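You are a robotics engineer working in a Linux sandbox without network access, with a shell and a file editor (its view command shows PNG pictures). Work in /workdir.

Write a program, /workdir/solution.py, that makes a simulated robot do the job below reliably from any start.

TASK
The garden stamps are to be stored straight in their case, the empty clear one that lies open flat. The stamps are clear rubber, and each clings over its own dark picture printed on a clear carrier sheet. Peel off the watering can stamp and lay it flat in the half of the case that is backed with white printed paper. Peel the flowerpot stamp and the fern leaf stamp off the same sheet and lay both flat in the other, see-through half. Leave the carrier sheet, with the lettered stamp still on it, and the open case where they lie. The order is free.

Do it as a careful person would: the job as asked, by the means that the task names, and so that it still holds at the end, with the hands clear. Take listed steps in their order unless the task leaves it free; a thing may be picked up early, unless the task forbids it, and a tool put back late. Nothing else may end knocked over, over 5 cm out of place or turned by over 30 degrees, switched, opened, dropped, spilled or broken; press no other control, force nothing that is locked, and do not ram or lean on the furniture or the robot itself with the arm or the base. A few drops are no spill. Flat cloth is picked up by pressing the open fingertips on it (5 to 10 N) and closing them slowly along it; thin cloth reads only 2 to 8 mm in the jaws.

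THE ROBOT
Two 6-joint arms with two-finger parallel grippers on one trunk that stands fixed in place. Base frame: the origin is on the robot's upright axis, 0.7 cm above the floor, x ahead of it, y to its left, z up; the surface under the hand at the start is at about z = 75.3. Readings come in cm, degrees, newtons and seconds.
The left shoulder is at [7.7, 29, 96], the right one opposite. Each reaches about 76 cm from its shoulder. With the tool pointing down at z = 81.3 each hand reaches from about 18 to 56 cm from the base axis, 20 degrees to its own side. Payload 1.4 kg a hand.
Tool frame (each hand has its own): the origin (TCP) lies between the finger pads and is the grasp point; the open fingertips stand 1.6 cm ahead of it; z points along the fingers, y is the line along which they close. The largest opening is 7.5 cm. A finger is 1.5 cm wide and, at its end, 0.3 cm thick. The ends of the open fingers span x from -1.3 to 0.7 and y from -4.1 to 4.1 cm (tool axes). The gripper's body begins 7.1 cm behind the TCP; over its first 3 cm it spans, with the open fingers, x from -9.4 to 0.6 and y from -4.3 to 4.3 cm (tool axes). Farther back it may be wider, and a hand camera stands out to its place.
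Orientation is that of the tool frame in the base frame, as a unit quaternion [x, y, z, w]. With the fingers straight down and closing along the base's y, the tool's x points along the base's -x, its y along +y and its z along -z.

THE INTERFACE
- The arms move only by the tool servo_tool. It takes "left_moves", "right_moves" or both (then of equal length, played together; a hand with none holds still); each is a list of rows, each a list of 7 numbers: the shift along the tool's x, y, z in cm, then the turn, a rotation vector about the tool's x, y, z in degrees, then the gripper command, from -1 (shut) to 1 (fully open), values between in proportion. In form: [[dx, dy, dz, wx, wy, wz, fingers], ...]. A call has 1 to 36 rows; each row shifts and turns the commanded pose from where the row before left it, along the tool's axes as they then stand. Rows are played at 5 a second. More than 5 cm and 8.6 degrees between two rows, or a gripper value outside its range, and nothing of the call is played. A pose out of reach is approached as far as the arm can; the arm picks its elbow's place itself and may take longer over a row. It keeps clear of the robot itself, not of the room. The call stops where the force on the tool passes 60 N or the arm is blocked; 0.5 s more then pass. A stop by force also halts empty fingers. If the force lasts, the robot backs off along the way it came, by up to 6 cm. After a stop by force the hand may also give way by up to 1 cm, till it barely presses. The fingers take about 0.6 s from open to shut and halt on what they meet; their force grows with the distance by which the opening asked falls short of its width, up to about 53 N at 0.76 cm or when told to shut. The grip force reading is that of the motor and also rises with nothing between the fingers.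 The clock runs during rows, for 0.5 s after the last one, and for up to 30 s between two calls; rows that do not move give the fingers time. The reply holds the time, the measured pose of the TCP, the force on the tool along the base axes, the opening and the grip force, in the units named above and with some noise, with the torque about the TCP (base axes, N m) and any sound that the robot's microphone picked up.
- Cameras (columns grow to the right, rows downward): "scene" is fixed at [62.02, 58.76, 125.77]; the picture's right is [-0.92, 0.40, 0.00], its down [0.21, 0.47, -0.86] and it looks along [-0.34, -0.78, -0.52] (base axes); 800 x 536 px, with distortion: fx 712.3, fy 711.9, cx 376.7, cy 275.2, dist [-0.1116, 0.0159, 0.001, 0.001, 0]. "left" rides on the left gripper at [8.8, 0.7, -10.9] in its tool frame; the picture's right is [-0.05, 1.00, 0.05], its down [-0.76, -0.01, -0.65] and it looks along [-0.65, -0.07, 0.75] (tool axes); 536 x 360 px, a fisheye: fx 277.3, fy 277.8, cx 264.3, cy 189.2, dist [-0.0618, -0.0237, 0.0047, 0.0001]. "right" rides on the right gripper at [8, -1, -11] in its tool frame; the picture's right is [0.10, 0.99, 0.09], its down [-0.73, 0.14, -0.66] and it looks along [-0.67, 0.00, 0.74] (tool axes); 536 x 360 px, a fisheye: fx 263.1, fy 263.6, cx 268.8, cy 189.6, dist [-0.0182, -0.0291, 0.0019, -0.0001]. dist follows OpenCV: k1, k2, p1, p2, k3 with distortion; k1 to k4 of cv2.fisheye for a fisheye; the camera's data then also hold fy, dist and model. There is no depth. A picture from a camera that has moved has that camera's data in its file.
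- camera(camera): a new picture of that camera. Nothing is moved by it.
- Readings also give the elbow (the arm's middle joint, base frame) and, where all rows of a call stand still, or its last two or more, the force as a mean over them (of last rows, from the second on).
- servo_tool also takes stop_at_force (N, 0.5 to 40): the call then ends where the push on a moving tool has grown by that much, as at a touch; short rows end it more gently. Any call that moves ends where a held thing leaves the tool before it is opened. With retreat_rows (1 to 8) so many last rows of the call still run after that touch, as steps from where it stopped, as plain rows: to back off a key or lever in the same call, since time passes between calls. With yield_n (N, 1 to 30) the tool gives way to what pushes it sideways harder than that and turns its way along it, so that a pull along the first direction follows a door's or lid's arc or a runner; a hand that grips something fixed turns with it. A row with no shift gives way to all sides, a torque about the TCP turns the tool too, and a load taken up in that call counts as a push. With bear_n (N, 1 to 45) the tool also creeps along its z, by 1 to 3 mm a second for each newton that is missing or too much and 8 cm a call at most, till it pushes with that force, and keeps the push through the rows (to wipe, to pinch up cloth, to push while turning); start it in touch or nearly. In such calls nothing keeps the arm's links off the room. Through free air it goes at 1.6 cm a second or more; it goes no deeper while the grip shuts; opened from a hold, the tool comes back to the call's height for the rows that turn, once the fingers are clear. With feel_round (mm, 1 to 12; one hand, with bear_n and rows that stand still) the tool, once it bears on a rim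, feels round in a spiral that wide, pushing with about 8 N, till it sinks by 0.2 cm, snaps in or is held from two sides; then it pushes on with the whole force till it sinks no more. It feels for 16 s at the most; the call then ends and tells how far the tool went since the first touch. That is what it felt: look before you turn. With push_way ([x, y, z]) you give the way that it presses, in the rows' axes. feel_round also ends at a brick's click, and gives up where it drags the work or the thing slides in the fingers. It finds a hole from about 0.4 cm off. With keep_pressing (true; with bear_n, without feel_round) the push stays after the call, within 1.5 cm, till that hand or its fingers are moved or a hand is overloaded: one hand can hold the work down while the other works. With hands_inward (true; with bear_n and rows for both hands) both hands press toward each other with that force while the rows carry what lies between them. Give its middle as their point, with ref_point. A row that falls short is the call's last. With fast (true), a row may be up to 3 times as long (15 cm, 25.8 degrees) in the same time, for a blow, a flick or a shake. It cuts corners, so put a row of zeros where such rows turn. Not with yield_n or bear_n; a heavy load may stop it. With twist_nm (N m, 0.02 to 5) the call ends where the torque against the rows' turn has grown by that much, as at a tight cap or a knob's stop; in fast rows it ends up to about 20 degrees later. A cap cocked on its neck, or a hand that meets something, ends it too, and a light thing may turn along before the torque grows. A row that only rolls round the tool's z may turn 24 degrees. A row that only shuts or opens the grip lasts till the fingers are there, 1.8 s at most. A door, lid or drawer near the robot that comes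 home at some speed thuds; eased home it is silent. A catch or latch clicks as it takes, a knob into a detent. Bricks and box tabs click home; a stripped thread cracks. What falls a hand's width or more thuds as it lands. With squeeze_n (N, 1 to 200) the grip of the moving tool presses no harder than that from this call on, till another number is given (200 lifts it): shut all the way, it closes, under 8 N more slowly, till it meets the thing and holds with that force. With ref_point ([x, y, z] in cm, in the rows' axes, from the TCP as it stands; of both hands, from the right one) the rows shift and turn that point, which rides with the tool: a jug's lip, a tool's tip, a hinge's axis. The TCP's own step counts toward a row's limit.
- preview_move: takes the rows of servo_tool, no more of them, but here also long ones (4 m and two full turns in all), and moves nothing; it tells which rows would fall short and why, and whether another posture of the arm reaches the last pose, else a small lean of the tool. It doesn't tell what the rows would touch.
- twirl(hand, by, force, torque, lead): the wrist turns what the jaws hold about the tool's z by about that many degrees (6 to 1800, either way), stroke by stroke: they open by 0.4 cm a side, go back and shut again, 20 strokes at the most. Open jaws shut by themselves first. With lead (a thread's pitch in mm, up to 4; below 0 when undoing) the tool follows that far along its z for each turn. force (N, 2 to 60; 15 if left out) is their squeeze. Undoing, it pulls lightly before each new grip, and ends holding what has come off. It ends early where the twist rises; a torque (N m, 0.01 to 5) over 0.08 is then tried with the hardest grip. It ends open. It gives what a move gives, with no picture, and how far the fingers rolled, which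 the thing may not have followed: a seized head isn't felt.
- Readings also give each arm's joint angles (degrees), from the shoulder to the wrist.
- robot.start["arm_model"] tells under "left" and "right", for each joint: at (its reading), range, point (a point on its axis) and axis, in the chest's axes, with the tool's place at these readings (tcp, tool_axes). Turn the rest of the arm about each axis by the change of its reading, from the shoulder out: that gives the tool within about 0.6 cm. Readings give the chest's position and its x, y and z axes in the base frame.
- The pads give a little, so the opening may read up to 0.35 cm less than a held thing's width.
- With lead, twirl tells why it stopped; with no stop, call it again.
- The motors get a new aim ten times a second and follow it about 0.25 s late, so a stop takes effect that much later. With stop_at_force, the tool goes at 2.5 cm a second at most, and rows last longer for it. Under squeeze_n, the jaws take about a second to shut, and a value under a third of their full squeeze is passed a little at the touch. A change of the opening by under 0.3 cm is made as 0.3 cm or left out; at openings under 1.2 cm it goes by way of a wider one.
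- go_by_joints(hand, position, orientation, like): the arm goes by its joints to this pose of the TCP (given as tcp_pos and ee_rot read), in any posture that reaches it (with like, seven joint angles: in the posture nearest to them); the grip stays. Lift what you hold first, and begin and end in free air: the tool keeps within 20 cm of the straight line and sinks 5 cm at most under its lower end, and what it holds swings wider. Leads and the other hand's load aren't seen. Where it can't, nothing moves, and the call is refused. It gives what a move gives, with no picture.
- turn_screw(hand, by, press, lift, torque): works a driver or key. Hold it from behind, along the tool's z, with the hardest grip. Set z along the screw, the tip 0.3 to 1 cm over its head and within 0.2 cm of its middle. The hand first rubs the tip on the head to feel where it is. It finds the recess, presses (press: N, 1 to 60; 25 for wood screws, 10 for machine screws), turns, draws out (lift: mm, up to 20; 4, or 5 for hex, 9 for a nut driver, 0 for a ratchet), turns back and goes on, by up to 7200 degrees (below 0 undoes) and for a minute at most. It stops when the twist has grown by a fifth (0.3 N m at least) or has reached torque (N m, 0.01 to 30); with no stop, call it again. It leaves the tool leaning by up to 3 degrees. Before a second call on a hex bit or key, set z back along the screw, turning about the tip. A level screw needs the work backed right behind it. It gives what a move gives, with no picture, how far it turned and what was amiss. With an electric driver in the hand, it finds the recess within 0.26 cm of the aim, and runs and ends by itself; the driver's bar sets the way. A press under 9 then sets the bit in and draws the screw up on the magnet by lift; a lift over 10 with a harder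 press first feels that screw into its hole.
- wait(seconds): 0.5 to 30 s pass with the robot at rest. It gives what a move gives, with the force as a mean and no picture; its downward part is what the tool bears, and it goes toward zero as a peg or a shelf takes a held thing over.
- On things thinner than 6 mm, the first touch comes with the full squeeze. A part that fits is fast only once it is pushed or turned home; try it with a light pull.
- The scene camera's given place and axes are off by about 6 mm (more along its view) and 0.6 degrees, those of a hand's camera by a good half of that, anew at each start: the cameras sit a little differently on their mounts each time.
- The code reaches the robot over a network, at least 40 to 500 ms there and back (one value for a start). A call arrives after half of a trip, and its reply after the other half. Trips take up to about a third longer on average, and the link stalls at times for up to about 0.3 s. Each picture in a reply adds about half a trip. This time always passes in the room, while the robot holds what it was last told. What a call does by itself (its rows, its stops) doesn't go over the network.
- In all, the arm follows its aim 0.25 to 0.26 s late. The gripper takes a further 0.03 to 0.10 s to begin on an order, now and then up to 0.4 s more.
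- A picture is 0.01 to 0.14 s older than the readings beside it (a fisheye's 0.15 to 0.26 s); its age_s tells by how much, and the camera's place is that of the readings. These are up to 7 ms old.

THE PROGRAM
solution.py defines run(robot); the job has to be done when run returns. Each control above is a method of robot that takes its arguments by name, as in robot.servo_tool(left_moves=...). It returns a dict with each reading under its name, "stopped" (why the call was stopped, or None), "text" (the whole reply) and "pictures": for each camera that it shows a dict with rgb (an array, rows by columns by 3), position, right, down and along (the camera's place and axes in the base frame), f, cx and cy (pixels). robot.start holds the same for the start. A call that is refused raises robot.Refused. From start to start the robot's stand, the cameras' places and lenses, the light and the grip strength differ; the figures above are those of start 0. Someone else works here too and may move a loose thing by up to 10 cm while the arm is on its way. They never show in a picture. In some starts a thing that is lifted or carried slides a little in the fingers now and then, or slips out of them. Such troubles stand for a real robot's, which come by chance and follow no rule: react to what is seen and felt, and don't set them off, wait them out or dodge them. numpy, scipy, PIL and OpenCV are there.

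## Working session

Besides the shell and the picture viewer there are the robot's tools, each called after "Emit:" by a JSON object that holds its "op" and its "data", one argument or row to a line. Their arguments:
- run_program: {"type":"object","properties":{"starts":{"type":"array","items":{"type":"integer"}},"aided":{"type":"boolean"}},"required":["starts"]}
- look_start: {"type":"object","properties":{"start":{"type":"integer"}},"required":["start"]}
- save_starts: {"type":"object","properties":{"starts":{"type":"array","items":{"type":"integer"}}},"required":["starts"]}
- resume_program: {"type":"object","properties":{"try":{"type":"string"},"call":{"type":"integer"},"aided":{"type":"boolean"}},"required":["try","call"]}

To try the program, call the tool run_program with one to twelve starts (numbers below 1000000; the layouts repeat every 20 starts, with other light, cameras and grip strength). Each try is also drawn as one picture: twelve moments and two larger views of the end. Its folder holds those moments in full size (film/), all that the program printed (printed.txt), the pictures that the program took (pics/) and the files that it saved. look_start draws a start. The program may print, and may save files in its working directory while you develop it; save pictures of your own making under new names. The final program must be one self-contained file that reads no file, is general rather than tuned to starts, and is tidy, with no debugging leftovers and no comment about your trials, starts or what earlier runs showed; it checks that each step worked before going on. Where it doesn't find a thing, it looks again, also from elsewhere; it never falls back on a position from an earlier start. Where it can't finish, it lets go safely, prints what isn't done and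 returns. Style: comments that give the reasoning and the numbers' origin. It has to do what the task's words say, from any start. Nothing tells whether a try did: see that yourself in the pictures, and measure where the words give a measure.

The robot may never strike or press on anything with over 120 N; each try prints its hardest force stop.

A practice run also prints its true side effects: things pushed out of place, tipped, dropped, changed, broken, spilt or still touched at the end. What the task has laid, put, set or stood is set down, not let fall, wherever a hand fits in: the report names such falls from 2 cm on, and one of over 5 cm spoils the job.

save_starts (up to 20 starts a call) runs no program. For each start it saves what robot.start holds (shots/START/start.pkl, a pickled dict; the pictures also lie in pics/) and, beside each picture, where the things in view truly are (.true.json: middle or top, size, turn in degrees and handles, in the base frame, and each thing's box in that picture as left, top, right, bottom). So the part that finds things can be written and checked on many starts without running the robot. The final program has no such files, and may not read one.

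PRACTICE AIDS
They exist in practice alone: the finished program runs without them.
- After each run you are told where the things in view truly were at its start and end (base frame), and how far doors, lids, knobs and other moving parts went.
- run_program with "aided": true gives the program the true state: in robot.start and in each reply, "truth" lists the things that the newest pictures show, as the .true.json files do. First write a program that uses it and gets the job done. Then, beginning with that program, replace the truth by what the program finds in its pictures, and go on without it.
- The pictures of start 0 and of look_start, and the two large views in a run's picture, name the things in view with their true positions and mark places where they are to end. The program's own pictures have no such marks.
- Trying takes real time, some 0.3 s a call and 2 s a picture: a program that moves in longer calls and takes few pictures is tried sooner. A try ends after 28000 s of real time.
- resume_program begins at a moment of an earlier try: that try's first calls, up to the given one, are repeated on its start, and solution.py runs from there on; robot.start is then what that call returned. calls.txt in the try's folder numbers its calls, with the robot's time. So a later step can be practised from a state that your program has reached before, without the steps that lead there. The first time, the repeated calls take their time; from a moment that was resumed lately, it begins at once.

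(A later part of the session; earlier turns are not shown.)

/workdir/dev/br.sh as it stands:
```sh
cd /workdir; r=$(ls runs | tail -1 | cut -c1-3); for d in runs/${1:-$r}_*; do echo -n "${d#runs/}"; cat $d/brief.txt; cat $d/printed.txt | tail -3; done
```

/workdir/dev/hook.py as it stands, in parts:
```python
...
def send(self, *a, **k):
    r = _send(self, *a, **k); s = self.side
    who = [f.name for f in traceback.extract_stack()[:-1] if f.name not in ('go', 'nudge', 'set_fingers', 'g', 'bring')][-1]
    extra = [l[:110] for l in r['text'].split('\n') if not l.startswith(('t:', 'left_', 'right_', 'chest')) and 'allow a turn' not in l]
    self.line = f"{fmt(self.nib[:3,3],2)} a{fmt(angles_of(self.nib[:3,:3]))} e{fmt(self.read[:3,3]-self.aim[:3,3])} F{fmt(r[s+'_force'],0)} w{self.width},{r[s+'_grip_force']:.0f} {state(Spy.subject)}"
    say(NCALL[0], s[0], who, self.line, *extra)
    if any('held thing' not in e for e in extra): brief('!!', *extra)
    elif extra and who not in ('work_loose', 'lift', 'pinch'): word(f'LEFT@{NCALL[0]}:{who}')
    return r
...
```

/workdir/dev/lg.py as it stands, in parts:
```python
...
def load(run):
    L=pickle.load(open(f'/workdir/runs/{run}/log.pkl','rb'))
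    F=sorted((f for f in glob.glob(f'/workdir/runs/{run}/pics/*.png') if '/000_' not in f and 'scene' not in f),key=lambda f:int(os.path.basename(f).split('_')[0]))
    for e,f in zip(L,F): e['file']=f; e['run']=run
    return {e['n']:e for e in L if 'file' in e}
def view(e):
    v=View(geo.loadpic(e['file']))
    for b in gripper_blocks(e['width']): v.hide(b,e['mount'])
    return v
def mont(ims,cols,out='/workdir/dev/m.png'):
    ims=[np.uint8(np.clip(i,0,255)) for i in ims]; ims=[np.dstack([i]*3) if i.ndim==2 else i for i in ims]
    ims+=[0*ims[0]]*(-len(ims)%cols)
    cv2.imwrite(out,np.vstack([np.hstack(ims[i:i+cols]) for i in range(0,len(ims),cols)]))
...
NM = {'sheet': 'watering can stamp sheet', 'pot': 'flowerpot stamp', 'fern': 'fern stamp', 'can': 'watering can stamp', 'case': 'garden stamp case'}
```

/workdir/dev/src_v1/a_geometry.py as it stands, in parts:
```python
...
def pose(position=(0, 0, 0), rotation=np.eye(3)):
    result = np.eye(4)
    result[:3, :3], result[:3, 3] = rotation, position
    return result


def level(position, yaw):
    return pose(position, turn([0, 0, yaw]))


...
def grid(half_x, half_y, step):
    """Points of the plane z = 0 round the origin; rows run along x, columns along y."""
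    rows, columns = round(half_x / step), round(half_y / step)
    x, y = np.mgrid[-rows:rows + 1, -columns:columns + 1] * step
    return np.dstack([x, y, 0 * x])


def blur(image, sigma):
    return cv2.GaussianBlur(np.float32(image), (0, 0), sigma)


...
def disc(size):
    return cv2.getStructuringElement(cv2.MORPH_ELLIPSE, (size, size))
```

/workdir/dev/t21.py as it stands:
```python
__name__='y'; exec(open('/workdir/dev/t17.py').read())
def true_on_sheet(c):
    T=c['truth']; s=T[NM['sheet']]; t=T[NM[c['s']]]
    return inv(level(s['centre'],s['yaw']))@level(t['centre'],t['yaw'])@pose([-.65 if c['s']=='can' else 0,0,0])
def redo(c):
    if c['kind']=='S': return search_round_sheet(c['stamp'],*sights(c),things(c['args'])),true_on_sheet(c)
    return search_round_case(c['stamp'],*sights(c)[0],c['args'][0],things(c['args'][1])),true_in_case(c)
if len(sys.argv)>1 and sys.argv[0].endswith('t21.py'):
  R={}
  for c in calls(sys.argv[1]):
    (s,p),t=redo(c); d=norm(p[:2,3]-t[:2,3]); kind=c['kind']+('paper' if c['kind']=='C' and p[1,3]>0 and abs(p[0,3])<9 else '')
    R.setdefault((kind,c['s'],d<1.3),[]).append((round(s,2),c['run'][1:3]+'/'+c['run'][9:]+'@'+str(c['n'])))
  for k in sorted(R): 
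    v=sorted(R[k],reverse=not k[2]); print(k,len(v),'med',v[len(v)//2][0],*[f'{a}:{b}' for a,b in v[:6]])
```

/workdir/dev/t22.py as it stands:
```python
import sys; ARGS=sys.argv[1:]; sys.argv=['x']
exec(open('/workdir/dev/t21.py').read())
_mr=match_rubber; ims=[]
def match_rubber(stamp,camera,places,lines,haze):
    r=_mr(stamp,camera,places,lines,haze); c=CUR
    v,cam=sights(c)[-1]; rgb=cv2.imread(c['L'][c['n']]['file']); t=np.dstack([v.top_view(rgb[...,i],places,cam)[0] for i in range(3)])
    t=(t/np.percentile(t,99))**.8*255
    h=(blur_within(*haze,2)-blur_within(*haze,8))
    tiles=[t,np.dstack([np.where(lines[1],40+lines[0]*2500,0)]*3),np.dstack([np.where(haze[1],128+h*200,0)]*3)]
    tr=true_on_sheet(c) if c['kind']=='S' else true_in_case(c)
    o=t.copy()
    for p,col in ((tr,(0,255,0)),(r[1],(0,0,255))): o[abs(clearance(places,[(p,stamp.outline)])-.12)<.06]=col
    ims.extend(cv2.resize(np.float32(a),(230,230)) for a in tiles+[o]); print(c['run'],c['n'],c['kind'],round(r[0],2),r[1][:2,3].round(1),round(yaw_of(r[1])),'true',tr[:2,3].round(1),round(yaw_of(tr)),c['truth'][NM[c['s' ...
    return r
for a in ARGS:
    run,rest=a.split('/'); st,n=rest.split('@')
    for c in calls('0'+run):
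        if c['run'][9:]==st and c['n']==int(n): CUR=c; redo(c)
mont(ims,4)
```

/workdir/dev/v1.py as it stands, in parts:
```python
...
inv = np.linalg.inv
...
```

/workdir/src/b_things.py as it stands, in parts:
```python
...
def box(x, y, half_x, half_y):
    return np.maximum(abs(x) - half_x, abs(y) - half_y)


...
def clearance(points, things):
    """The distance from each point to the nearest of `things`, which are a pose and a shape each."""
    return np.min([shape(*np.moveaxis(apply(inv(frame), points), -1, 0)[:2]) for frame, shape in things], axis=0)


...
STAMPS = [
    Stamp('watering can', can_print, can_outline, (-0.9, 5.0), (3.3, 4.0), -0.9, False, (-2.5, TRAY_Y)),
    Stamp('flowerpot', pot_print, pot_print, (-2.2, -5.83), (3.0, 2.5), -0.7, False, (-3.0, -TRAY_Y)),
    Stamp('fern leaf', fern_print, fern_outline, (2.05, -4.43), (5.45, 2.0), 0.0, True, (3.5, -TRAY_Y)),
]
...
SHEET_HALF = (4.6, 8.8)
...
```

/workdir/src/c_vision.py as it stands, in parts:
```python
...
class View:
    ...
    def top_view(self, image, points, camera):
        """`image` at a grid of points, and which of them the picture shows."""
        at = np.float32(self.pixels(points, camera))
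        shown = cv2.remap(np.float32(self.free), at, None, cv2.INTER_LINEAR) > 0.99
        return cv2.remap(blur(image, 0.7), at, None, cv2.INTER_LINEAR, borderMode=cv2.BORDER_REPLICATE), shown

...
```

Emit:
{"op": "run_program", "data": {
  "starts": [0,1,7,9,5],
  "aided": true
}}

```text
start 0: the program ran to its end; ended at 1090 s after 912 calls; force stops 1, the hardest at 70 N; side effects: none; picture: runs/027_start0/film.png
truly, at the start (base frame, cm): watering can stamp middle [56.4, 7.4, 75.7], turned 3.0 degrees; garden stamp case cover tray top [38.6, 8.5, 75.6], turned -87.0 degrees; flowerpot stamp middle [55.0, -3.5, 75.7], turned 3.0 degrees; garden stamp case base tray top [39.3, -6.4, 75.6], turned -87.0 degrees; fern stamp middle [59.1, -1.8, 75.7], turned 3.0 degrees; garden stamp case middle [39.3, -6.5, 75.7], turned -87.0 degrees; garden stamp case spine middle [38.9, 1.1, 75.4], turned to 90.0 degrees (shut 0.0, open 90.0); garden stamp case lid middle [38.6, 9.1, 75.6], turned to 90.0 degrees (shut 0.0, open 90.0); garden stamp case sleeve middle [38.6, 8.7, 75.4], turned to -0.0 degrees (shut 0.0, open 5.0); watering can stamp sheet middle [56.9, 2.4, 75.5], turned 3.0 degrees; thank-you stamp middle [56.9, 3.0, 75.7], turned 3.0 degrees; cardstock sheet middle [60.8, 27.6, 75.4], its own corners [[51.8, 34.1, 75.4], [51.7, 21.4, 75.4], [69.8, 21.2, 75.4], [69.9, 33.9, 75.4]], 100% lying open; tea stamp case spine middle [75.8, -22.8, 76.7], turned to -0.0 degrees (shut 0.0, open 90.0); desk mat middle [74.2, 3.2, 75.4], turned -87.0 degrees; tea stamp case sleeve middle [76.1, -29.4, 77.4], turned to -0.0 degrees (shut 0.0, open 5.0); tea stamp case lid middle [76.2, -29.9, 77.2], turned to -0.0 degrees (shut 0.0, open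 90.0)
truly, at the end (base frame, cm): watering can stamp middle [54.4, 6.9, 75.7], turned 1.0 degrees; garden stamp case cover tray top [38.5, 8.4, 75.6], turned -88.0 degrees; flowerpot stamp middle [36.3, -7.0, 75.8], turned 4.0 degrees; garden stamp case base tray top [39.1, -6.5, 75.6], turned -88.0 degrees; fern stamp middle [57.3, -2.9, 75.7], turned 4.0 degrees; garden stamp case lid middle [38.5, 9.0, 75.6], turned to 90.0 degrees (shut 0.0, open 90.0); garden stamp case sleeve middle [38.5, 8.5, 75.4], turned to -0.0 degrees (shut 0.0, open 5.0); garden stamp case middle [39.1, -6.6, 75.7], turned -88.0 degrees; garden stamp case spine middle [38.8, 1.0, 75.4], turned to 90.0 degrees (shut 0.0, open 90.0); cardstock sheet middle [60.8, 27.6, 75.4], its own corners [[51.8, 34.1, 75.4], [51.7, 21.4, 75.4], [69.8, 21.2, 75.4], [69.9, 33.9, 75.4]], 100% lying open; cardstock sheet middle [60.6, 43.1, 75.4], its own corners [[51.1, 48.8, 75.4], [52.1, 36.1, 75.4], [70.1, 37.5, 75.4], [69.1, 50.2, 75.4]], 100% lying open; thank-you stamp middle [54.9, 1.9, 75.7], turned 4.0 degrees; watering can stamp sheet middle [54.9, 1.3, 75.8], turned 4.0 degrees
truly, parts that move: garden stamp case spine turns from 0 (shut) to 90 (open) degrees: 90 at the start, 90 to 90 on the way, 90 at the end; garden stamp case lid turns from 0 (shut) to 90 (open) degrees: 90 at the start, 90 to 90 on the way, 90 at the end; garden stamp case sleeve turns from 0 (shut) to 5 (open) degrees: -0 at the start, -0 to -0 on the way, -0 at the end; tea stamp case spine turns from 0 (shut) to 90 (open) degrees: -0 at the start, -0 to -0 on the way, -0 at the end; tea stamp case sleeve turns from 0 (shut) to 5 (open) degrees: -0 at the start, -0 to -0 on the way, -0 at the end; tea stamp case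 lid turns from 0 (shut) to 90 (open) degrees: -0 at the start, -0 to -0 on the way, -0 at the end
Not done: the watering can stamp, because the left arm is held up (stopped in row 1 (left hand): the force on the tool passed its limit at 70 N (the readings are from after the stop); the commanded pose is now the measured one).
Not done: the fern leaf stamp, because it does not stay in the fingers.

start 1: the program ran to its end; ended at 784 s after 510 calls; force stops 0; side effects: none; picture: runs/027_start1/film.png
truly, at the start (base frame, cm): watering can stamp middle [50.0, 9.0, 77.0], turned -6.0 degrees; garden stamp case cover tray top [32.6, 12.6, 76.9], turned -96.0 degrees; flowerpot stamp middle [47.1, -1.6, 77.0], turned -6.0 degrees; garden stamp case base tray top [31.1, -2.2, 76.9], turned -96.0 degrees; fern stamp middle [51.4, -0.5, 77.0], turned -6.0 degrees; garden stamp case middle [31.1, -2.4, 77.0], turned -96.0 degrees; garden stamp case lid middle [32.6, 13.2, 76.9], turned to 90.0 degrees (shut 0.0, open 90.0); garden stamp case sleeve middle [32.6, 12.7, 76.7], turned to -0.0 degrees (shut 0.0, open 5.0); garden stamp case spine middle [31.8, 5.2, 76.7], turned to 90.0 degrees (shut 0.0, open 90.0); thank-you stamp middle [49.9, 4.6, 77.0], turned -6.0 degrees; watering can stamp sheet middle [49.8, 4.0, 76.8], turned -6.0 degrees; cardstock sheet middle [57.2, 28.4, 76.7], its own corners [[49.2, 36.0, 76.7], [47.3, 23.5, 76.7], [65.2, 20.8, 76.7], [67.1, 33.4, 76.7]], 100% lying open; tea stamp case spine middle [65.0, -23.6, 78.0], turned to -0.0 degrees (shut 0.0, open 90.0); tea stamp case sleeve middle [64.4, -30.2, 78.7], turned to -0.0 degrees (shut 0.0, open 5.0); tea stamp case lid middle [64.3, -30.7, 78.5], turned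 to -0.0 degrees (shut 0.0, open 90.0); tea stamp case middle [64.4, -30.3, 77.6], turned -96.0 degrees
truly, at the end (base frame, cm): watering can stamp middle [30.8, 13.0, 77.1], turned -5.0 degrees; garden stamp case cover tray top [32.0, 12.8, 76.9], turned -95.0 degrees; flowerpot stamp middle [28.5, -1.8, 77.1], turned -5.0 degrees; garden stamp case base tray top [30.7, -2.0, 76.9], turned -95.0 degrees; fern stamp middle [33.7, -1.6, 77.1], turned 84.0 degrees; garden stamp case lid middle [32.0, 13.5, 76.9], turned to 90.0 degrees (shut 0.0, open 90.0); garden stamp case sleeve middle [32.0, 13.0, 76.7], turned to -0.0 degrees (shut 0.0, open 5.0); garden stamp case spine middle [31.4, 5.5, 76.7], turned to 90.0 degrees (shut 0.0, open 90.0); garden stamp case middle [30.7, -2.1, 77.0], turned -95.0 degrees; cardstock sheet middle [57.2, 28.4, 76.7], its own corners [[49.2, 36.0, 76.7], [47.3, 23.5, 76.7], [65.2, 20.8, 76.7], [67.1, 33.4, 76.7]], 100% lying open; grid paper pad middle [55.2, -43.8, 77.0], turned -96.0 degrees; thank-you stamp middle [49.9, 4.8, 77.0], turned -6.0 degrees; watering can stamp sheet middle [49.9, 4.2, 76.9], turned -6.0 degrees; cardstock sheet middle [59.2, 43.8, 76.7], its own corners [[50.5, 50.7, 76.7], [49.8, 38.0, 76.7], [67.8, 36.9, 76.7], [68.6, 49.6, 76.7]], 100% lying open; tea stamp case sleeve middle [64.4, -30.2, 78.7], turned to -0.0 degrees (shut 0.0, open 5.0); tea stamp case lid middle [64.3, -30.7, 78.5], turned to -0.0 degrees (shut 0.0, open 90.0)
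truly, parts that move: garden stamp case lid turns from 0 (shut) to 90 (open) degrees: 90 at the start, 90 to 90 on the way, 90 at the end; garden stamp case sleeve turns from 0 (shut) to 5 (open) degrees: -0 at the start, -0 to -0 on the way, -0 at the end; garden stamp case spine turns from 0 (shut) to 90 (open) degrees: 90 at the start, 90 to 90 on the way, 90 at the end; tea stamp case spine turns from 0 (shut) to 90 (open) degrees: -0 at the start, -0 to -0 on the way, -0 at the end; tea stamp case sleeve turns from 0 (shut) to 5 (open) degrees: -0 at the start, -0 to -0 on the way, -0 at the end; tea stamp case lid turns from 0 (shut) to 90 (open) degrees: -0 at the start, -0 to -0 on the way, -0 at the end

start 7: the program ran to its end; ended at 511 s after 409 calls; force stops 0; side effects: stamp pot doesn't lie flat; picture: runs/027_start7/film.png
truly, at the start (base frame, cm): watering can stamp middle [50.1, -3.1, 77.3], turned 0.0 degrees; garden stamp case cover tray top [32.4, -1.3, 77.2], turned -90.0 degrees; flowerpot stamp middle [48.3, -13.9, 77.3], turned 0.0 degrees; garden stamp case base tray top [32.5, -16.2, 77.2], turned -90.0 degrees; fern stamp middle [52.5, -12.5, 77.3], turned 0.0 degrees; garden stamp case lid middle [32.4, -0.7, 77.2], turned to 90.0 degrees (shut 0.0, open 90.0); garden stamp case sleeve middle [32.4, -1.2, 77.0], turned to -0.0 degrees (shut 0.0, open 5.0); garden stamp case spine middle [32.5, -8.7, 77.1], turned to 90.0 degrees (shut 0.0, open 90.0); garden stamp case middle [32.5, -16.3, 77.3], turned -90.0 degrees; thank-you stamp middle [50.5, -7.5, 77.3], turned 0.0 degrees; watering can stamp sheet middle [50.5, -8.1, 77.2], turned 0.0 degrees; cardstock sheet middle [55.3, 16.9, 77.0], its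 own corners [[46.6, 23.7, 77.0], [46.0, 11.0, 77.0], [64.1, 10.2, 77.0], [64.7, 22.8, 77.0]], 100% lying open; cardstock sheet middle [55.7, 32.4, 77.0], its own corners [[46.4, 38.4, 77.0], [46.9, 25.7, 77.0], [65.0, 26.5, 77.0], [64.5, 39.1, 77.0]], 100% lying open
truly, at the end (base frame, cm): watering can stamp middle [45.1, -2.5, 77.3], turned -3.0 degrees; garden stamp case cover tray top [32.4, -1.3, 77.2], turned -90.0 degrees; flowerpot stamp middle [42.3, -14.8, 77.7], turned -1.0 degrees; garden stamp case base tray top [32.5, -16.2, 77.2], turned -90.0 degrees; fern stamp middle [48.6, -13.5, 77.3], turned 0.0 degrees; garden stamp case middle [32.5, -16.3, 77.3], turned -90.0 degrees; garden stamp case spine middle [32.5, -8.7, 77.1], turned to 90.0 degrees (shut 0.0, open 90.0); cardstock sheet middle [55.7, 32.4, 77.0], its own corners [[46.4, 38.4, 77.0], [46.9, 25.7, 77.0], [65.0, 26.5, 77.0], [64.5, 39.1, 77.0]], 100% lying open; garden stamp case sleeve middle [32.4, -1.2, 77.0], turned to -0.0 degrees (shut 0.0, open 5.0); garden stamp case lid middle [32.4, -0.7, 77.2], turned to 90.0 degrees (shut 0.0, open 90.0); cardstock sheet middle [55.3, 16.9, 77.0], its own corners [[46.6, 23.7, 77.0], [46.0, 11.0, 77.0], [64.1, 10.2, 77.0], [64.7, 22.8, 77.0]], 100% lying open; watering can stamp sheet middle [50.5, -7.8, 77.2], turned 0.0 degrees; thank-you stamp middle [50.5, -7.2, 77.3], turned 0.0 degrees; tea stamp case spine middle [68.4, -34.0, 78.3], turned to -0.0 degrees (shut 0.0, open 90.0); tea stamp case sleeve middle [68.4, -40.7, 79.0], turned to -0.0 degrees (shut 0.0, open 5.0); tea stamp case lid middle [68.4, -41.2, 78.8], turned to -0.0 degrees (shut 0.0, open 90.0)
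truly, parts that move: garden stamp case lid turns from 0 (shut) to 90 (open) degrees: 90 at the start, 90 to 90 on the way, 90 at the end; garden stamp case sleeve turns from 0 (shut) to 5 (open) degrees: -0 at the start, -0 to -0 on the way, -0 at the end; garden stamp case spine turns from 0 (shut) to 90 (open) degrees: 90 at the start, 90 to 90 on the way, 90 at the end; tea stamp case spine turns from 0 (shut) to 90 (open) degrees: -0 at the start, -0 to -0 on the way, -0 at the end; tea stamp case sleeve turns from 0 (shut) to 5 (open) degrees: -0 at the start, -0 to -0 on the way, -0 at the end; tea stamp case lid turns from 0 (shut) to 90 (open) degrees: -0 at the start, -0 to -0 on the way, -0 at the end; butterfly stamp case spine turns from 0 (shut) to 90 (open) degrees: 0 at the start, 0 to 0 on the way, 0 at the end
Not done: the watering can stamp, because it has left its print and is nowhere to be seen.
Not done: the flowerpot stamp, because it has left its print and is nowhere to be seen.
Not done: the fern leaf stamp, because it has left its print and is nowhere to be seen.

start 9: the program ran to its end; ended at 1509 s after 1224 calls; force stops 0; side effects: none; picture: runs/027_start9/film.png
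truly, at the start (base frame, cm): watering can stamp middle [58.7, 12.7, 75.6], turned 4.0 degrees; garden stamp case cover tray top [40.9, 13.4, 75.5], turned -86.0 degrees; flowerpot stamp middle [57.6, 1.8, 75.6], turned 4.0 degrees; garden stamp case base tray top [42.0, -1.5, 75.5], turned -86.0 degrees; fern stamp middle [61.7, 3.5, 75.6], turned 4.0 degrees; garden stamp case middle [42.0, -1.6, 75.6], turned -86.0 degrees; garden stamp case lid middle [40.9, 14.0, 75.5], turned to 90.0 degrees (shut 0.0, open 90.0); garden stamp case sleeve middle [40.9, 13.5, 75.3], turned to -0.0 degrees (shut 0.0, open 5.0); garden stamp case spine middle [41.4, 6.0, 75.3], turned to 90.0 degrees (shut 0.0, open 90.0); watering can stamp sheet middle [59.4, 7.8, 75.4], turned 4.0 degrees; thank-you stamp middle [59.3, 8.4, 75.6], turned 4.0 degrees
truly, at the end (base frame, cm): watering can stamp middle [39.5, 14.1, 75.6], turned 3.0 degrees; garden stamp case cover tray top [40.6, 13.8, 75.5], turned -87.0 degrees; flowerpot stamp middle [48.6, 1.2, 75.7], turned 1.0 degrees; garden stamp case base tray top [41.3, -1.1, 75.5], turned -87.0 degrees; fern stamp middle [61.8, 8.0, 75.6], turned 32.0 degrees; garden stamp case lid middle [40.6, 14.4, 75.5], turned to 90.0 degrees (shut 0.0, open 90.0); garden stamp case sleeve middle [40.6, 14.0, 75.3], turned to -0.0 degrees (shut 0.0, open 5.0); garden stamp case spine middle [41.0, 6.4, 75.3], turned to 90.0 degrees (shut 0.0, open 90.0); garden stamp case middle [41.3, -1.2, 75.6], turned -87.0 degrees; thank-you stamp middle [60.2, 14.0, 75.6], turned -5.0 degrees; watering can stamp sheet middle [60.2, 13.4, 75.5], turned -5.0 degrees; cardstock sheet middle [62.5, 36.4, 75.2], its own corners [[52.7, 41.5, 75.2],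 [54.4, 28.9, 75.2], [72.3, 31.3, 75.2], [70.7, 43.8, 75.2]], 100% lying open; cardstock sheet middle [61.8, 49.1, 75.2], its own corners [[52.0, 54.3, 75.2], [53.7, 41.7, 75.2], [71.6, 44.0, 75.2], [70.0, 56.6, 75.2]], 100% lying open
truly, parts that move: garden stamp case lid turns from 0 (shut) to 90 (open) degrees: 90 at the start, 90 to 90 on the way, 90 at the end; garden stamp case sleeve turns from 0 (shut) to 5 (open) degrees: -0 at the start, -0 to -0 on the way, -0 at the end; garden stamp case spine turns from 0 (shut) to 90 (open) degrees: 90 at the start, 90 to 90 on the way, 90 at the end; tea stamp case spine turns from 0 (shut) to 90 (open) degrees: -0 at the start, -0 to -0 on the way, -0 at the end; tea stamp case sleeve turns from 0 (shut) to 5 (open) degrees: -0 at the start, -0 to -0 on the way, -0 at the end; tea stamp case lid turns from 0 (shut) to 90 (open) degrees: -0 at the start, -0 to -0 on the way, -0 at the end; butterfly stamp case spine turns from 0 (shut) to 90 (open) degrees: 0 at the start, 0 to 0 on the way, 0 at the end
Not done: the fern leaf stamp, because it does not stay in the fingers.

start 5: the program ran to its end; ended at 1797 s after 1459 calls; force stops 0; side effects: stamp pot doesn't lie flat; picture: runs/027_start5/film.png
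truly, at the start (base frame, cm): watering can stamp middle [44.5, 0.4, 76.2], turned -5.0 degrees; garden stamp case cover tray top [27.0, 3.9, 76.1], turned -95.0 degrees; flowerpot stamp middle [41.6, -10.2, 76.2], turned -5.0 degrees; garden stamp case base tray top [25.6, -10.9, 76.1], turned -95.0 degrees; fern stamp middle [45.9, -9.2, 76.2], turned -5.0 degrees; garden stamp case middle [25.6, -11.0, 76.2], turned -95.0 degrees; watering can stamp sheet middle [44.3, -4.6, 76.0], turned -5.0 degrees; thank-you stamp middle [44.3, -4.0, 76.2], turned -5.0 degrees; garden stamp case spine middle [26.3, -3.4, 75.9], turned to 90.0 degrees (shut 0.0, open 90.0); garden stamp case sleeve middle [27.0, 4.1, 75.9], turned to -0.0 degrees (shut 0.0, open 5.0); garden stamp case lid middle [27.1, 4.5, 76.1], turned to 90.0 degrees (shut 0.0, open 90.0); tea stamp case spine middle [59.6, -32.2, 77.2], turned to -0.0 degrees (shut 0.0, open 90.0); desk mat middle [61.5, -6.2, 75.9], turned -95.0 degrees; cardstock sheet middle [53.5, 35.2, 75.9], its own corners [[44.9, 42.1, 75.9], [44.1, 29.4, 75.9], [62.2, 28.3, 75.9], [62.9, 41.0, 75.9]], 100% lying open; tea stamp case sleeve middle [59.0, -38.8, 77.9], turned to -0.0 degrees (shut 0.0, open 5.0); tea stamp case lid middle [58.9, -39.3, 77.7], turned to -0.0 degrees (shut 0.0, open 90.0)
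truly, at the end (base frame, cm): watering can stamp middle [38.0, -0.7, 76.2], turned 0.0 degrees; garden stamp case cover tray top [25.6, 3.2, 76.1], turned -96.0 degrees; flowerpot stamp middle [34.2, -11.3, 76.5], turned -1.0 degrees; garden stamp case base tray top [24.2, -11.6, 76.1], turned -96.0 degrees; fern stamp middle [41.1, -11.2, 76.2], turned -1.0 degrees; garden stamp case middle [24.2, -11.7, 76.2], turned -96.0 degrees; cardstock sheet middle [51.6, 19.8, 75.9], its own corners [[43.6, 27.4, 75.9], [41.7, 14.8, 75.9], [59.6, 12.2, 75.9], [61.5, 24.8, 75.9]], 100% lying open; cardstock sheet middle [53.5, 35.2, 75.9], its own corners [[44.9, 42.1, 75.9], [44.1, 29.4, 75.9], [62.2, 28.3, 75.9], [62.9, 41.0, 75.9]], 100% lying open; garden stamp case lid middle [25.7, 3.8, 76.1], turned to 90.0 degrees (shut 0.0, open 90.0); garden stamp case spine middle [24.9, -4.1, 75.9], turned to 90.0 degrees (shut 0.0, open 90.0); garden stamp case sleeve middle [25.6, 3.4, 75.9], turned to -0.0 degrees (shut 0.0, open 5.0); watering can stamp sheet middle [43.2, -5.9, 76.1], turned 0.0 degrees; thank-you stamp middle [43.2, -5.3, 76.2], turned 0.0 degrees; tea stamp case spine middle [59.6, -32.2, 77.2], turned to -0.0 degrees (shut 0.0, open 90.0); tea stamp case sleeve middle [59.0, -38.8, 77.9], turned to -0.0 degrees (shut 0.0, open 5.0); tea stamp case lid middle [58.9, -39.3, 77.7], turned to -0.0 degrees (shut 0.0, open 90.0)
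truly, parts that move: garden stamp case spine turns from 0 (shut) to 90 (open) degrees: 90 at the start, 90 to 90 on the way, 90 at the end; garden stamp case sleeve turns from 0 (shut) to 5 (open) degrees: -0 at the start, -0 to -0 on the way, -0 at the end; garden stamp case lid turns from 0 (shut) to 90 (open) degrees: 90 at the start, 90 to 90 on the way, 90 at the end; tea stamp case spine turns from 0 (shut) to 90 (open) degrees: -0 at the start, -0 to -0 on the way, -0 at the end; tea stamp case sleeve turns from 0 (shut) to 5 (open) degrees: -0 at the start, -0 to -0 on the way, -0 at the end; tea stamp case lid turns from 0 (shut) to 90 (open) degrees: -0 at the start, -0 to -0 on the way, -0 at the end; butterfly stamp case spine turns from 0 (shut) to 90 (open) degrees: 0 at the start, 0 to 0 on the way, 0 at the end; leaf stamp case spine turns from 0 (shut) to 90 (open) degrees: 0 at the start, 0 to 0 on the way, 0 at the end
Not done: the watering can stamp, because it has left its print and is nowhere to be seen.
Not done: the flowerpot stamp, because it has left its print and is nowhere to be seen.
Not done: the fern leaf stamp, because it does not stay in the fingers.
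```

```bash
cd /workdir; sh dev/br.sh | sed 's/ x-\?0\.[0-9]*//g; s/ LEFT@[0-9]*:lift_off//g' | cut -c1-520 | head -24
```

```text
027_start0
0 can: cal0.06 | l13 n18 w3.33@34 s4 42 !! stops so far: 1, the hardest at 70 N stopped in row 1 (left hand): the force on the tool passed its limit at 70 N (the readings are from after the 
43 !! stops so far: 1, the hardest at 70 N
44 !! stops so far: 1, the hardest at 70 N
45 !! stops so far: 1, the hardest at 70 N
46 !! stops so far: 1, the hardest at 70 N
47 !! stops so far: 1, the hardest at 70 N
48 !! stops so far: 1, the hardest at 70 N
49 !! stops so far: 1, the hardest at 70 N
50 !! stops so far: 1, the hardest at 70 N
51 !! stops so far: 1, the hardest at 70 N
52 !! stops so far: 1, the hardest at 70 N
53 !! stops so far: 1, the hardest at 70 N
54 !! stops so far: 1, the hardest at 70 N
55 !! stops so far: 1, the hardest at 70 N
56 !! stops so far: 1, the hardest at 70 N
57 !! stops so far: 1, the hardest at 70 N

57 pot: 58 !! stops so far: 1, the hardest at 70 N
cal0.04 61 !! stops so far: 1, the hardest at 70 N
63 !! stops so far: 1, the hardest at 70 N
66 !! stops so far: 1, the hardest at 70 N
68 !! stops so far: 1, the hardest at 70 N
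70 !! stops so far: 1, the hardest at 70 N
```

```bash
cd /workdir && sed -i "s/('t:', 'left_', 'right_', 'chest')/('t:', 'left_', 'right_', 'chest', 'stops so far')/" dev/hook.py; grep -v "^[A-Z# ]" runs/027_start0/say.txt | awk '$1>=26 && $1<=45' | cut -c1-150;  for s in 1 7 9 5; do echo -n S$s; cat runs/027_start$s/brief.txt | sed 's/ x-\?0\.[0-9]*//g; s/ LEFT@[0-9]*:lift_off//g; s/ [CS]@[0-9]* 0\.[0-3][0-9]([^)]*)/./g' | cut -c1-470; done
```

```text
26 l touch_down 55.29,6.50,76.10 a3.4,13.5,0.0 e-0.2,-0.0,-0.2 F4,-2,0 w4.51,0 can(-0.2,5.0) y0 t0 z0.1-0.4 sh0.0,0.0,0.1
28 l stand_on 55.24,6.42,75.90 a3.3,13.4,-0.1 e1.6,-0.8,2.4 F10,-5,5 w4.49,0 can(-0.2,5.0) y0 t0 z0.1-0.4 sh0.0,0.0,0.1
29 l pinch 55.23,6.37,75.87 a3.2,13.4,-0.3 e1.6,-0.8,2.4 F0,-1,5 w4.09,1 can(-0.3,5.0) y0 t0 z0.1-0.4 sh0.0,0.1,0.1
30 l pinch 55.18,6.32,75.88 a3.2,13.4,-0.3 e1.5,-0.9,2.4 F-0,-1,4 w3.82,1 can(-0.3,5.0) y0 t0 z0.1-0.4 sh0.0,0.1,0.1
31 l pinch 55.18,6.38,75.88 a3.3,13.4,-0.2 e1.5,-0.8,2.4 F1,0,4 w3.52,5 can(-0.2,5.0) y0 t0 z0.1-0.4 sh0.0,0.0,0.1
32 l pinch 55.16,6.35,75.88 a3.5,13.3,-0.1 e1.5,-0.8,2.4 F-0,0,4 w3.36,13 can(-0.2,5.0) y0 t0 z0.1-0.4 sh0.0,0.0,0.1
33 l pinch 55.20,6.43,75.88 a3.5,13.2,-0.3 e1.5,-0.8,2.4 F2,-1,4 w3.33,26 can(-0.2,5.0) y0 t0 z0.1-0.4 sh0.0,0.0,0.1
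34 l pinch 55.17,6.38,75.87 a3.5,13.3,-0.1 e1.5,-0.8,2.4 F0,-0,5 w3.33,32 can(-0.2,5.0) y0 t0 z0.1-0.4 sh0.0,0.0,0.1
35 l work_loose 54.90,6.29,75.96 a3.3,19.3,-0.6 e1.8,-1.1,2.8 F8,-6,7 w3.33,32 can(-0.2,5.0) y0 t0 z0.0-0.4 sh0.0,0.0,0.1
36 l work_loose 55.09,6.47,75.82 a3.6,13.5,-0.2 e1.5,-0.7,2.5 F-0,-1,5 w3.33,32 can(-0.2,5.0) y0 t0 z0.1-0.5 sh0.0,0.0,0.1
37 l work_loose 55.08,6.43,76.12 a3.4,19.4,-0.4 e0.0,0.0,0.0 F1,-1,1 w3.31,27 can(-0.2,4.7) y-1 t0 z0.0-0.4 sh0.0,0.2,0.1 stopped in row 5 (left hand)
38 l work_loose 55.30,6.54,76.12 a3.3,14.0,0.6 e0.0,0.0,0.0 F0,-0,0 w2.42,3 can(-0.2,5.6) y2 t9 z-0.1-1.7 sh0.1,-0.1,0.1 stopped in row 9 (left hand):
39 l lift_off 55.30,6.53,76.12 a3.2,14.0,0.5 e0.0,-0.0,0.0 F1,-0,1 w2.42,2 can(-0.2,5.6) y2 t9 z-0.1-1.7 sh0.1,-0.1,0.1
40 l lift_off 55.29,6.58,76.21 a3.3,14.0,0.6 e-0.0,0.0,-0.3 F-2,1,-0 w2.42,2 can(-0.2,5.6) y2 t10 z-0.1-1.7 sh0.1,-0.1,0.1
41 l lift_off 55.24,6.54,76.39 a3.2,13.7,0.5 e-0.1,0.0,-0.5 F-2,1,-0 w2.42,2 can(-0.3,5.6) y1 t15 z-0.1-1.7 sh0.1,-0.1,0.1
42 l lift_off 55.85,6.28,78.29 a2.9,15.1,-0.3 e0.0,0.0,0.0 F-2,1,2 w2.37,0 can(-0.2,5.7) y-3 t4 z0.0-0.5 sh0.1,-0.2,0.6 stops so far: 1, the hardest a
43 l touch_down 55.24,6.44,76.59 a2.9,13.8,0.5 e-0.6,0.2,-1.1 F-9,4,1 w2.37,0 can(-0.2,5.7) y-3 t0 z0.0-0.3 sh0.1,-0.1,0.4 stops so far: 1, the hardes
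44 l touch_down 55.80,6.32,76.49 a3.1,14.9,-0.1 e-0.4,0.1,-0.8 F-8,3,0 w2.37,0 can(-0.2,5.7) y-3 t0 z0.0-0.3 sh0.1,-0.1,0.3 stops so far: 1, the harde
45 l touch_down 55.86,6.27,76.36 a3.0,14.9,-0.2 e-0.4,0.1,-0.5 F5,-3,3 w2.37,0 can(-0.2,5.7) y-3 t0 z0.0-0.3 sh0.1,-0.1,0.3 stops so far: 1, the harde
S1
0 can: cal0.06 | l14 n24 w3.34@38 s2 bare z1.9-3.8 DROP can(-2.7,5.6) y-1 t0 z0.1-0.3 
     . C@87 0.48(-3.3,6.6,60) C@89 0.45(0.8,4.3,-18) S@91 0.67(-3.2,5.7,-0) | l14 n22 w2.46@124 s0 C@165 0.71(-2.1,7.5,-0) DONE sh0.0,0.0,0.1 
165 pot: | l14 n24 w3.02@199 s3 bare z2.4-3.8 DROP pot(-6.3,-6.2) y0 t4 z-0.2-0.3 
      C@250 0.49(-9.3,-10.4,-0) C@252 0.49(-9.4,-9.9,-0) C@254 0.50(-9.2,-9.9,102) S@256 0.44(-3.0,-8.1,-102) bare z-0.2-0.3 C@258 0.55(11.5,-5.4,-168) C@260 0.47(11.5,-5.4,-6) C@262 0.52(-9.2,-9.3,102) case0.58 | l14 n12 w2.12@287 s0 C@333 0.77(-2.5,-7.4,-0) DONE sh0.0,0.1,0.1 
333 fern: | l20 n22 w5.5@364 s4 w3.42@373 bare z2.2-4.2 DROP fern(-8.9,-6.1) y0 t21 z0.1-1.2 
      C@423 0.50(9.1,-5.2,-0) C@425 0.49(9.0,-5.2,-0) C@427 0.41(9.2,-5.8,-0). bare z0.1-1.2 case0.49 case0.51 C@436 0.52(11.3,-5.1,-0) C@438 0.53(11.4,-4.6,180) C@440 0.55(9.2,-5.6,-0) | l14 n12 w1.36@462 s0 C@507 0.60(3.0,-6.7,90) DONE sh0.1,0.2,0.1 
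END t0 z0.1-0.4 t0 z0.1-0.4 t0 z0.1-0.4 case -0.4,0.3,0.0 
 
S7
0 can: cal0.05 | r14 n24 w3.33@38 s7 COVERED z0.0-0.3 S@74 0.76(-0.9,5.0,-0) | r14 n22 w3.33@106 s3 bare z2.4-4.3 DROP can(-5.4,5.3) y-2 t3 z-0.2-0.3 
     .. C@165 0.43(1.2,4.7,-24) S@167 0.42(5.2,2.8,78) bare z-0.2-0.3 case0.56.. C@173 0.42(0.5,6.4,-18) 
175 pot: | r14 n22 w3.02@207 s2 bare z1.9-3.2 DROP pot(-8.2,-6.9) y-1 t24 z-0.3-1.3 
     ... S@262 0.48(6.1,-0.4,138) bare z-0.3-1.3... 
270 fern: | r14 n50 w5.51@329 s5 w3.28@339 bare z1.9-3.9 DROP fern(-1.9,-5.7) y0 t0 z0.0-0.3 
     ... S@392 0.50(-1.9,-5.6,-0) bare z0.0-0.3 case0.45 case0.48.. 
END t0 z0.0-0.3 t24 z-0.3-1.3 t3 z-0.2-0.3 case 0.0,0.0,0.0 
 
S9
0 can: cal0.04 | l13 n36 w3.33@52 s3 bare z2.8-4.8 DROP can(-0.7,4.9) y0 t0 z0.0-0.3 
      C@104 0.46(-1.9,4.2,12) C@106 0.42(-4.0,6.5,162) C@108 0.41(-2.4,7.0,24) S@112 0.64(-1.1,4.9,-0) | l13 n18 w3.33@139 s3 bare z1.8-3.6 C@184 0.85(-1.8,7.8,-0) DONE sh0.0,-0.1,0.0 
184 pot: | l26 n20 w3.0@214 s3 bare z3.6-4.8 DROP pot(-10.8,-6.4) y-1 t0 z0.1-0.4 
     . C@272 0.40(0.4,1.8,144). S@278 0.58(5.9,-13.9,72) bare z0.1-0.4 C@280 0.79(7.1,-5.5,-0) DONE sh0.0,0.2,0.0 
280 fern: | l33 n41 w5.51@332 s4 w3.51@342 COVERED z0.0-0.4 S@366 0.53(2.4,-4.7,-162) COVERED z0.0-0.3 | l36 n20 w4.74@395 | l34 n53 w4.77@465 | l32 n39 w4.66@521 | l32 n47 w4.88@587 | l30 n42 w4.7@646 | l29 n16 w3.55@683 s0 COVERED z0.0-0.3 S@706 0.57(2.1,-5.2,30) COVERED z0.0-0.3 | l30 n18 w4.77@733 | l31 n16 w4.88@763 | l27 n16 w4.7@796 | l27 n16 w4.85@828 | l26 n18 w4.77@862 | l25 n55 w3.48@934 s0 COVERED z0.1-0.4 S@957 0.61(7.2,-3.6,-90) | l38 n20 w1.15@989 s0 
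     ... S@1049 0.61(7.4,-3.6,-90) | l39 n20 w1.29@1079 s0... S@1134 0.60(7.0,-3.3,-90) | l39 n20 w1.29@1164 s0... S@1221 0.64(7.4,-3.3,-84) 
END t1 z0.1-0.4 t0 z0.1-0.4 t0 z0.1-0.4 case -0.7,0.4,0.0 
 
S5
0 can: cal0.05 | r14 n22 w3.33@36 s3 bare z3.2-5.1 DROP can(-5.2,5.2) y0 t3 z-0.1-0.5 
     . C@85 0.42(-8.9,11.0,90). S@89 0.45(-0.9,5.0,-0) bare z-0.1-0.5 case0.51... 
97 pot: | r14 n28 w3.01@135 s2 bare z2.4-3.7 DROP pot(-8.2,-6.5) y0 t24 z-0.2-1.4 
     . case0.56 C@182 0.43(-5.2,3.5,102) case0.57. S@186 0.48(-2.1,-6.0,-0) bare z-0.2-1.4 case0.58 C@188 0.41(12.1,-3.4,-168). case0.51. 
194 fern: | r14 n26 w5.5@229 s6 w4.58@239 HELD S@252 0.87(2.0,-4.4,-0) | r14 n22 w5.5@283 s6 w3.42@295 bare z2.0-4.1 DROP fern(-2.1,-5.3) y-1 t0 z0.1-0.4 
     ... S@347 0.69(2.0,-4.3,180) | r14 n22 w4.86@377 | r13 n22 w4.86@413 | r14 n20 w4.8@448 | r14 n49 w4.77@512 | r14 n22 w4.86@547 | r13 n20 w3.42@586 s0 COVERED z0.1-0.4 S@611 0.68(2.0,-4.4,-0) | r13 n22 w4.77@642 | r14 n79 w4.86@736 | r14 n78 w4.86@829 | r14 n22 w4.86@866 | r14 n22 w4.77@903 | r14 n22 w3.42@944 s0 COVERED z0.1-0.4 S@968 0.67(2.0,-4.4,-0) | r13 n22 w4.7@999 | r14 n22 w4.9@1036 | r14 n22 w4.93@1074 | r14 n22 w4.93@1112 | r14 n22 w4.83@1149 | r14 n
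END t0 z0.1-0.4 t22 z-0.2-1.3 t3 z0.0-0.5 case -1.4,-0.7,0.0 
 
```

```bash
cd /workdir && python3 dev/t22.py 27/7@167 27/7@392 27/5@347 27/9@366; grep -v '!!' runs/027_start0/say.txt | grep '^##' | cut -c4- | tr '\n' ' ' | sed 's/ x-\?0\.[0-9]*//g; s/ [CS]@[0-9]* 0\.[0-3][0-9]([^)]*)/./g' | cut -c1-900
```

```text
027_start7 167 S 0.42 [5.2 2.8] 78 true [-6.   5.3] -2 3
027_start7 392 S 0.5 [-1.9 -5.6] 0 true [-1.9 -5.7] 0 0
027_start5 347 S 0.69 [ 2.  -4.3] 180 true [-2.1 -5.3] -1 0
027_start9 366 S 0.53 [ 2.4 -4.7] -162 true [ 2.2 -5.1] 31 1
 cal0.06 | l13 n18 w3.33@34 s4  cal0.04 | r16 n22 w3.01@92 s3 bare z3.0-4.2 DROP pot(-3.6,-5.9) y0 t0 z0.1-0.4 .. C@149 0.41(-4.2,-6.2,90) S@153 0.66(-3.5,-5.9,-0) | r15 n26 w2.25@190 s0 C@236 0.82(-3.2,-7.8,-0) DONE sh0.1,0.3,0.3  | r29 n50 w5.22@297 | r30 n20 w5.22@329 | r28 n54 w5.52@396 s7 w3.63@408 COVERED z0.1-0.4 S@433 0.87(2.0,-4.4,-0) | r29 n89 w5.22@531 | r30 n20 w4.76@564 | r26 n54 w5.45@635 s7 w3.38@647 COVERED z0.1-0.4 S@671 0.87(2.0,-4.4,-0) | r26 n24 w6.53@701 s1 w5.47@706 HELD S@716 0.87(2.0,-4.4,-0) | r23 n40 w5.47@765 s7 w4.58@776 HELD S@783 0.87(2.0,-4.4,-0) | r24 n45 w5.47@837 s4 w3.45@846 COVERED z0.0-0.4 S@867 0.86(2.0,-4.4,-0) | r24 n20 w6.53@893 s1 w5.47@898 HELD S@909 0.88(2.0,-4.5,-0)   
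```

View /workdir/dev/m.png

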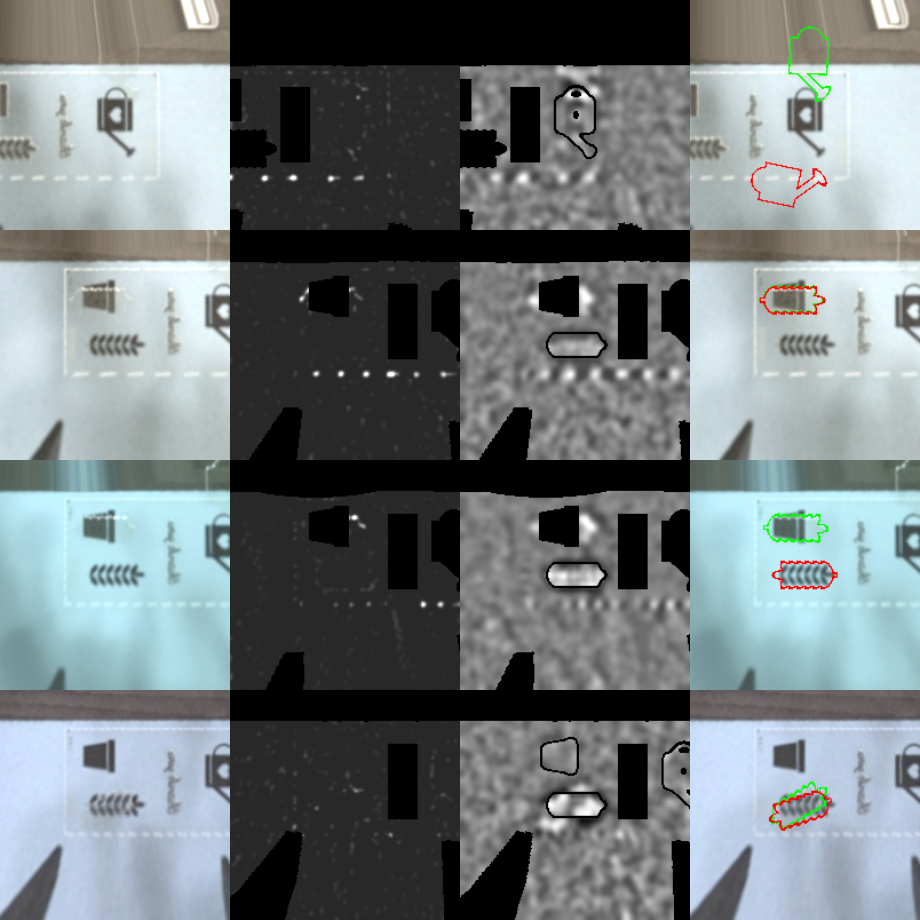

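```bash
cd /workdir && cat > dev/t24.py <<'E'
exec(open('/workdir/dev/lg.py').read())
ST=dict(can=STAMPS[0],pot=STAMPS[1],fern=STAMPS[2])
def true_on_sheet(T,s):
    sh=T[NM['sheet']]; t=T[NM[s]]
    return inv(level(sh['centre'],sh['yaw']))@level(t['centre'],t['yaw'])@pose([-.65 if s=='can' else 0,0,0])
if sys.argv[0].endswith('t24.py'):
  ims=[]
  for a in sys.argv[1:]:
    run,rest=a.split('/'); st,rest=rest.split('@'); n,s=rest.split(':'); L=load(f'0{run}_start{st}')
    n=min(k for k in L if k>=int(n) and L[k].get('match',0)>.6); e=L[n]; v=view(e); t=true_on_sheet(e['truth'],s)
    P=grid(4.5,4.5,.04)+[*t[:2,3],0]; rgb=cv2.imread(e['file']); top=np.dstack([v.top_view(rgb[...,i],P,e['cam'])[0] for i in range(3)])
    d=e['cam'][:3,3]-t[:3,3]; print(a,n,'match %.2f dist %.0f elev %.0f'%(e['match'],norm(d),np.degrees(np.arcsin(d[2]/norm(d)))),np.median(top,axis=(0,1)))
    g=np.log(top.mean(2)+4); ims.append(np.vstack([top,np.dstack([cv2.morphologyEx(g,cv2.MORPH_TOPHAT,disc(17))*2000]*3)]))
  mont(ims,len(ims))
E
python3 dev/t24.py 27/9@366:fern 27/9@368:fern 27/9@380:fern 27/5@349:fern 27/7@169:can
```

```text
27/9@366:fern 366 match 0.97 dist 25 elev 42 [117.12 103.59  93.98]
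27/9@368:fern 368 match 0.96 dist 17 elev 35 [108.66  96.31  87.45]
27/9@380:fern 381 match 0.96 dist 16 elev 23 [94.22 86.23 80.18]
27/5@349:fern 349 match 0.94 dist 15 elev 68 [122.06 115.49  86.21]
27/7@169:can 169 match 0.95 dist 21 elev 59 [77.65 77.25 72.28]
```

View /workdir/dev/m.png

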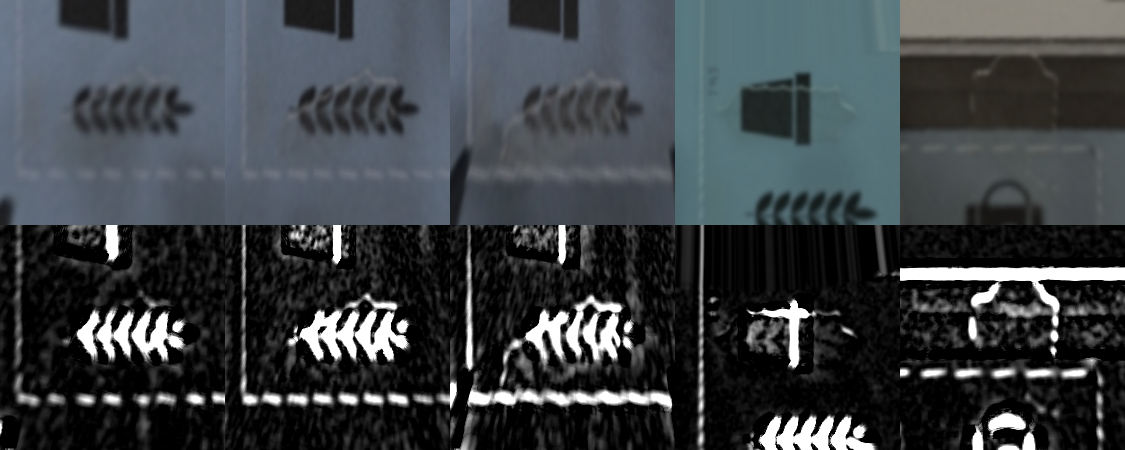

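```bash
cd /workdir && cat > dev/t25.py <<'E'
import sys; ARGS=sys.argv[1:]; sys.argv=['x']
exec(open('/workdir/dev/t24.py').read())
ims=[]
for a in ARGS:
    run,rest=a.split('/'); st,n=rest.split('@'); L=load(f'0{run}_start{st}')
    n=min(k for k in L if k>=int(n) and L[k].get('match',0)>.6); e=L[n]; v=view(e)
    P=grid(7,11,.08); rgb=np.float32(cv2.imread(e['file'])); top=np.dstack([v.top_view(rgb[...,i],P,e['cam'])[0] for i in range(3)]); sh=v.top_view(rgb[...,0],P,e['cam'])[1]
    m=sh&(box(P[...,0],P[...,1],*SHEET_HALF)<-.3); g=top.mean(2); w=top[...,2]-top[...,0]
    k=np.polyfit(g[m],w[m],1); t=w-np.polyval(k,g)
    print(a,n,k.round(2),np.median(top[m],axis=0).round(),e['cam'][:3,3].round())
    o=top*1.4
    for s in ST: o[abs(clearance(P,[(true_on_sheet(e['truth'],s),ST[s].outline)])-.12)<.05]=(0,255,0)
    ims.append(np.hstack([o,np.dstack([(100+blur(t,2)*22)*sh]*3)]))
mont(ims,2)
E
python3 dev/t25.py 27/9@366 27/9@368 27/5@347 27/7@392 27/0@153 27/1@91 26/24@250 26/38@178
```

```text
27/9@366 366 [-0.31  8.46] [115. 101.  92.] [-16.   0.  17.]
27/9@368 368 [-0.32  9.03] [110.  97.  88.] [-12.  -4.  10.]
27/5@347 347 [-0.36  3.97] [112. 107.  80.] [-12.  -5.  18.]
27/7@392 392 [-0.19  8.82] [82. 81. 76.] [-13.  -3.  19.]
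27/0@153 153 [-0.25  8.16] [86. 85. 74.] [-15.  -6.  17.]
27/1@91 91 [-0.18 10.36] [80. 77. 76.] [-14.   2.  18.]
26/24@250 250 [-0.4  10.89] [89. 79. 68.] [-19.  -4.  15.]
26/38@178 178 [-0.23  7.91] [93. 89. 81.] [-7. -5. 14.]
```

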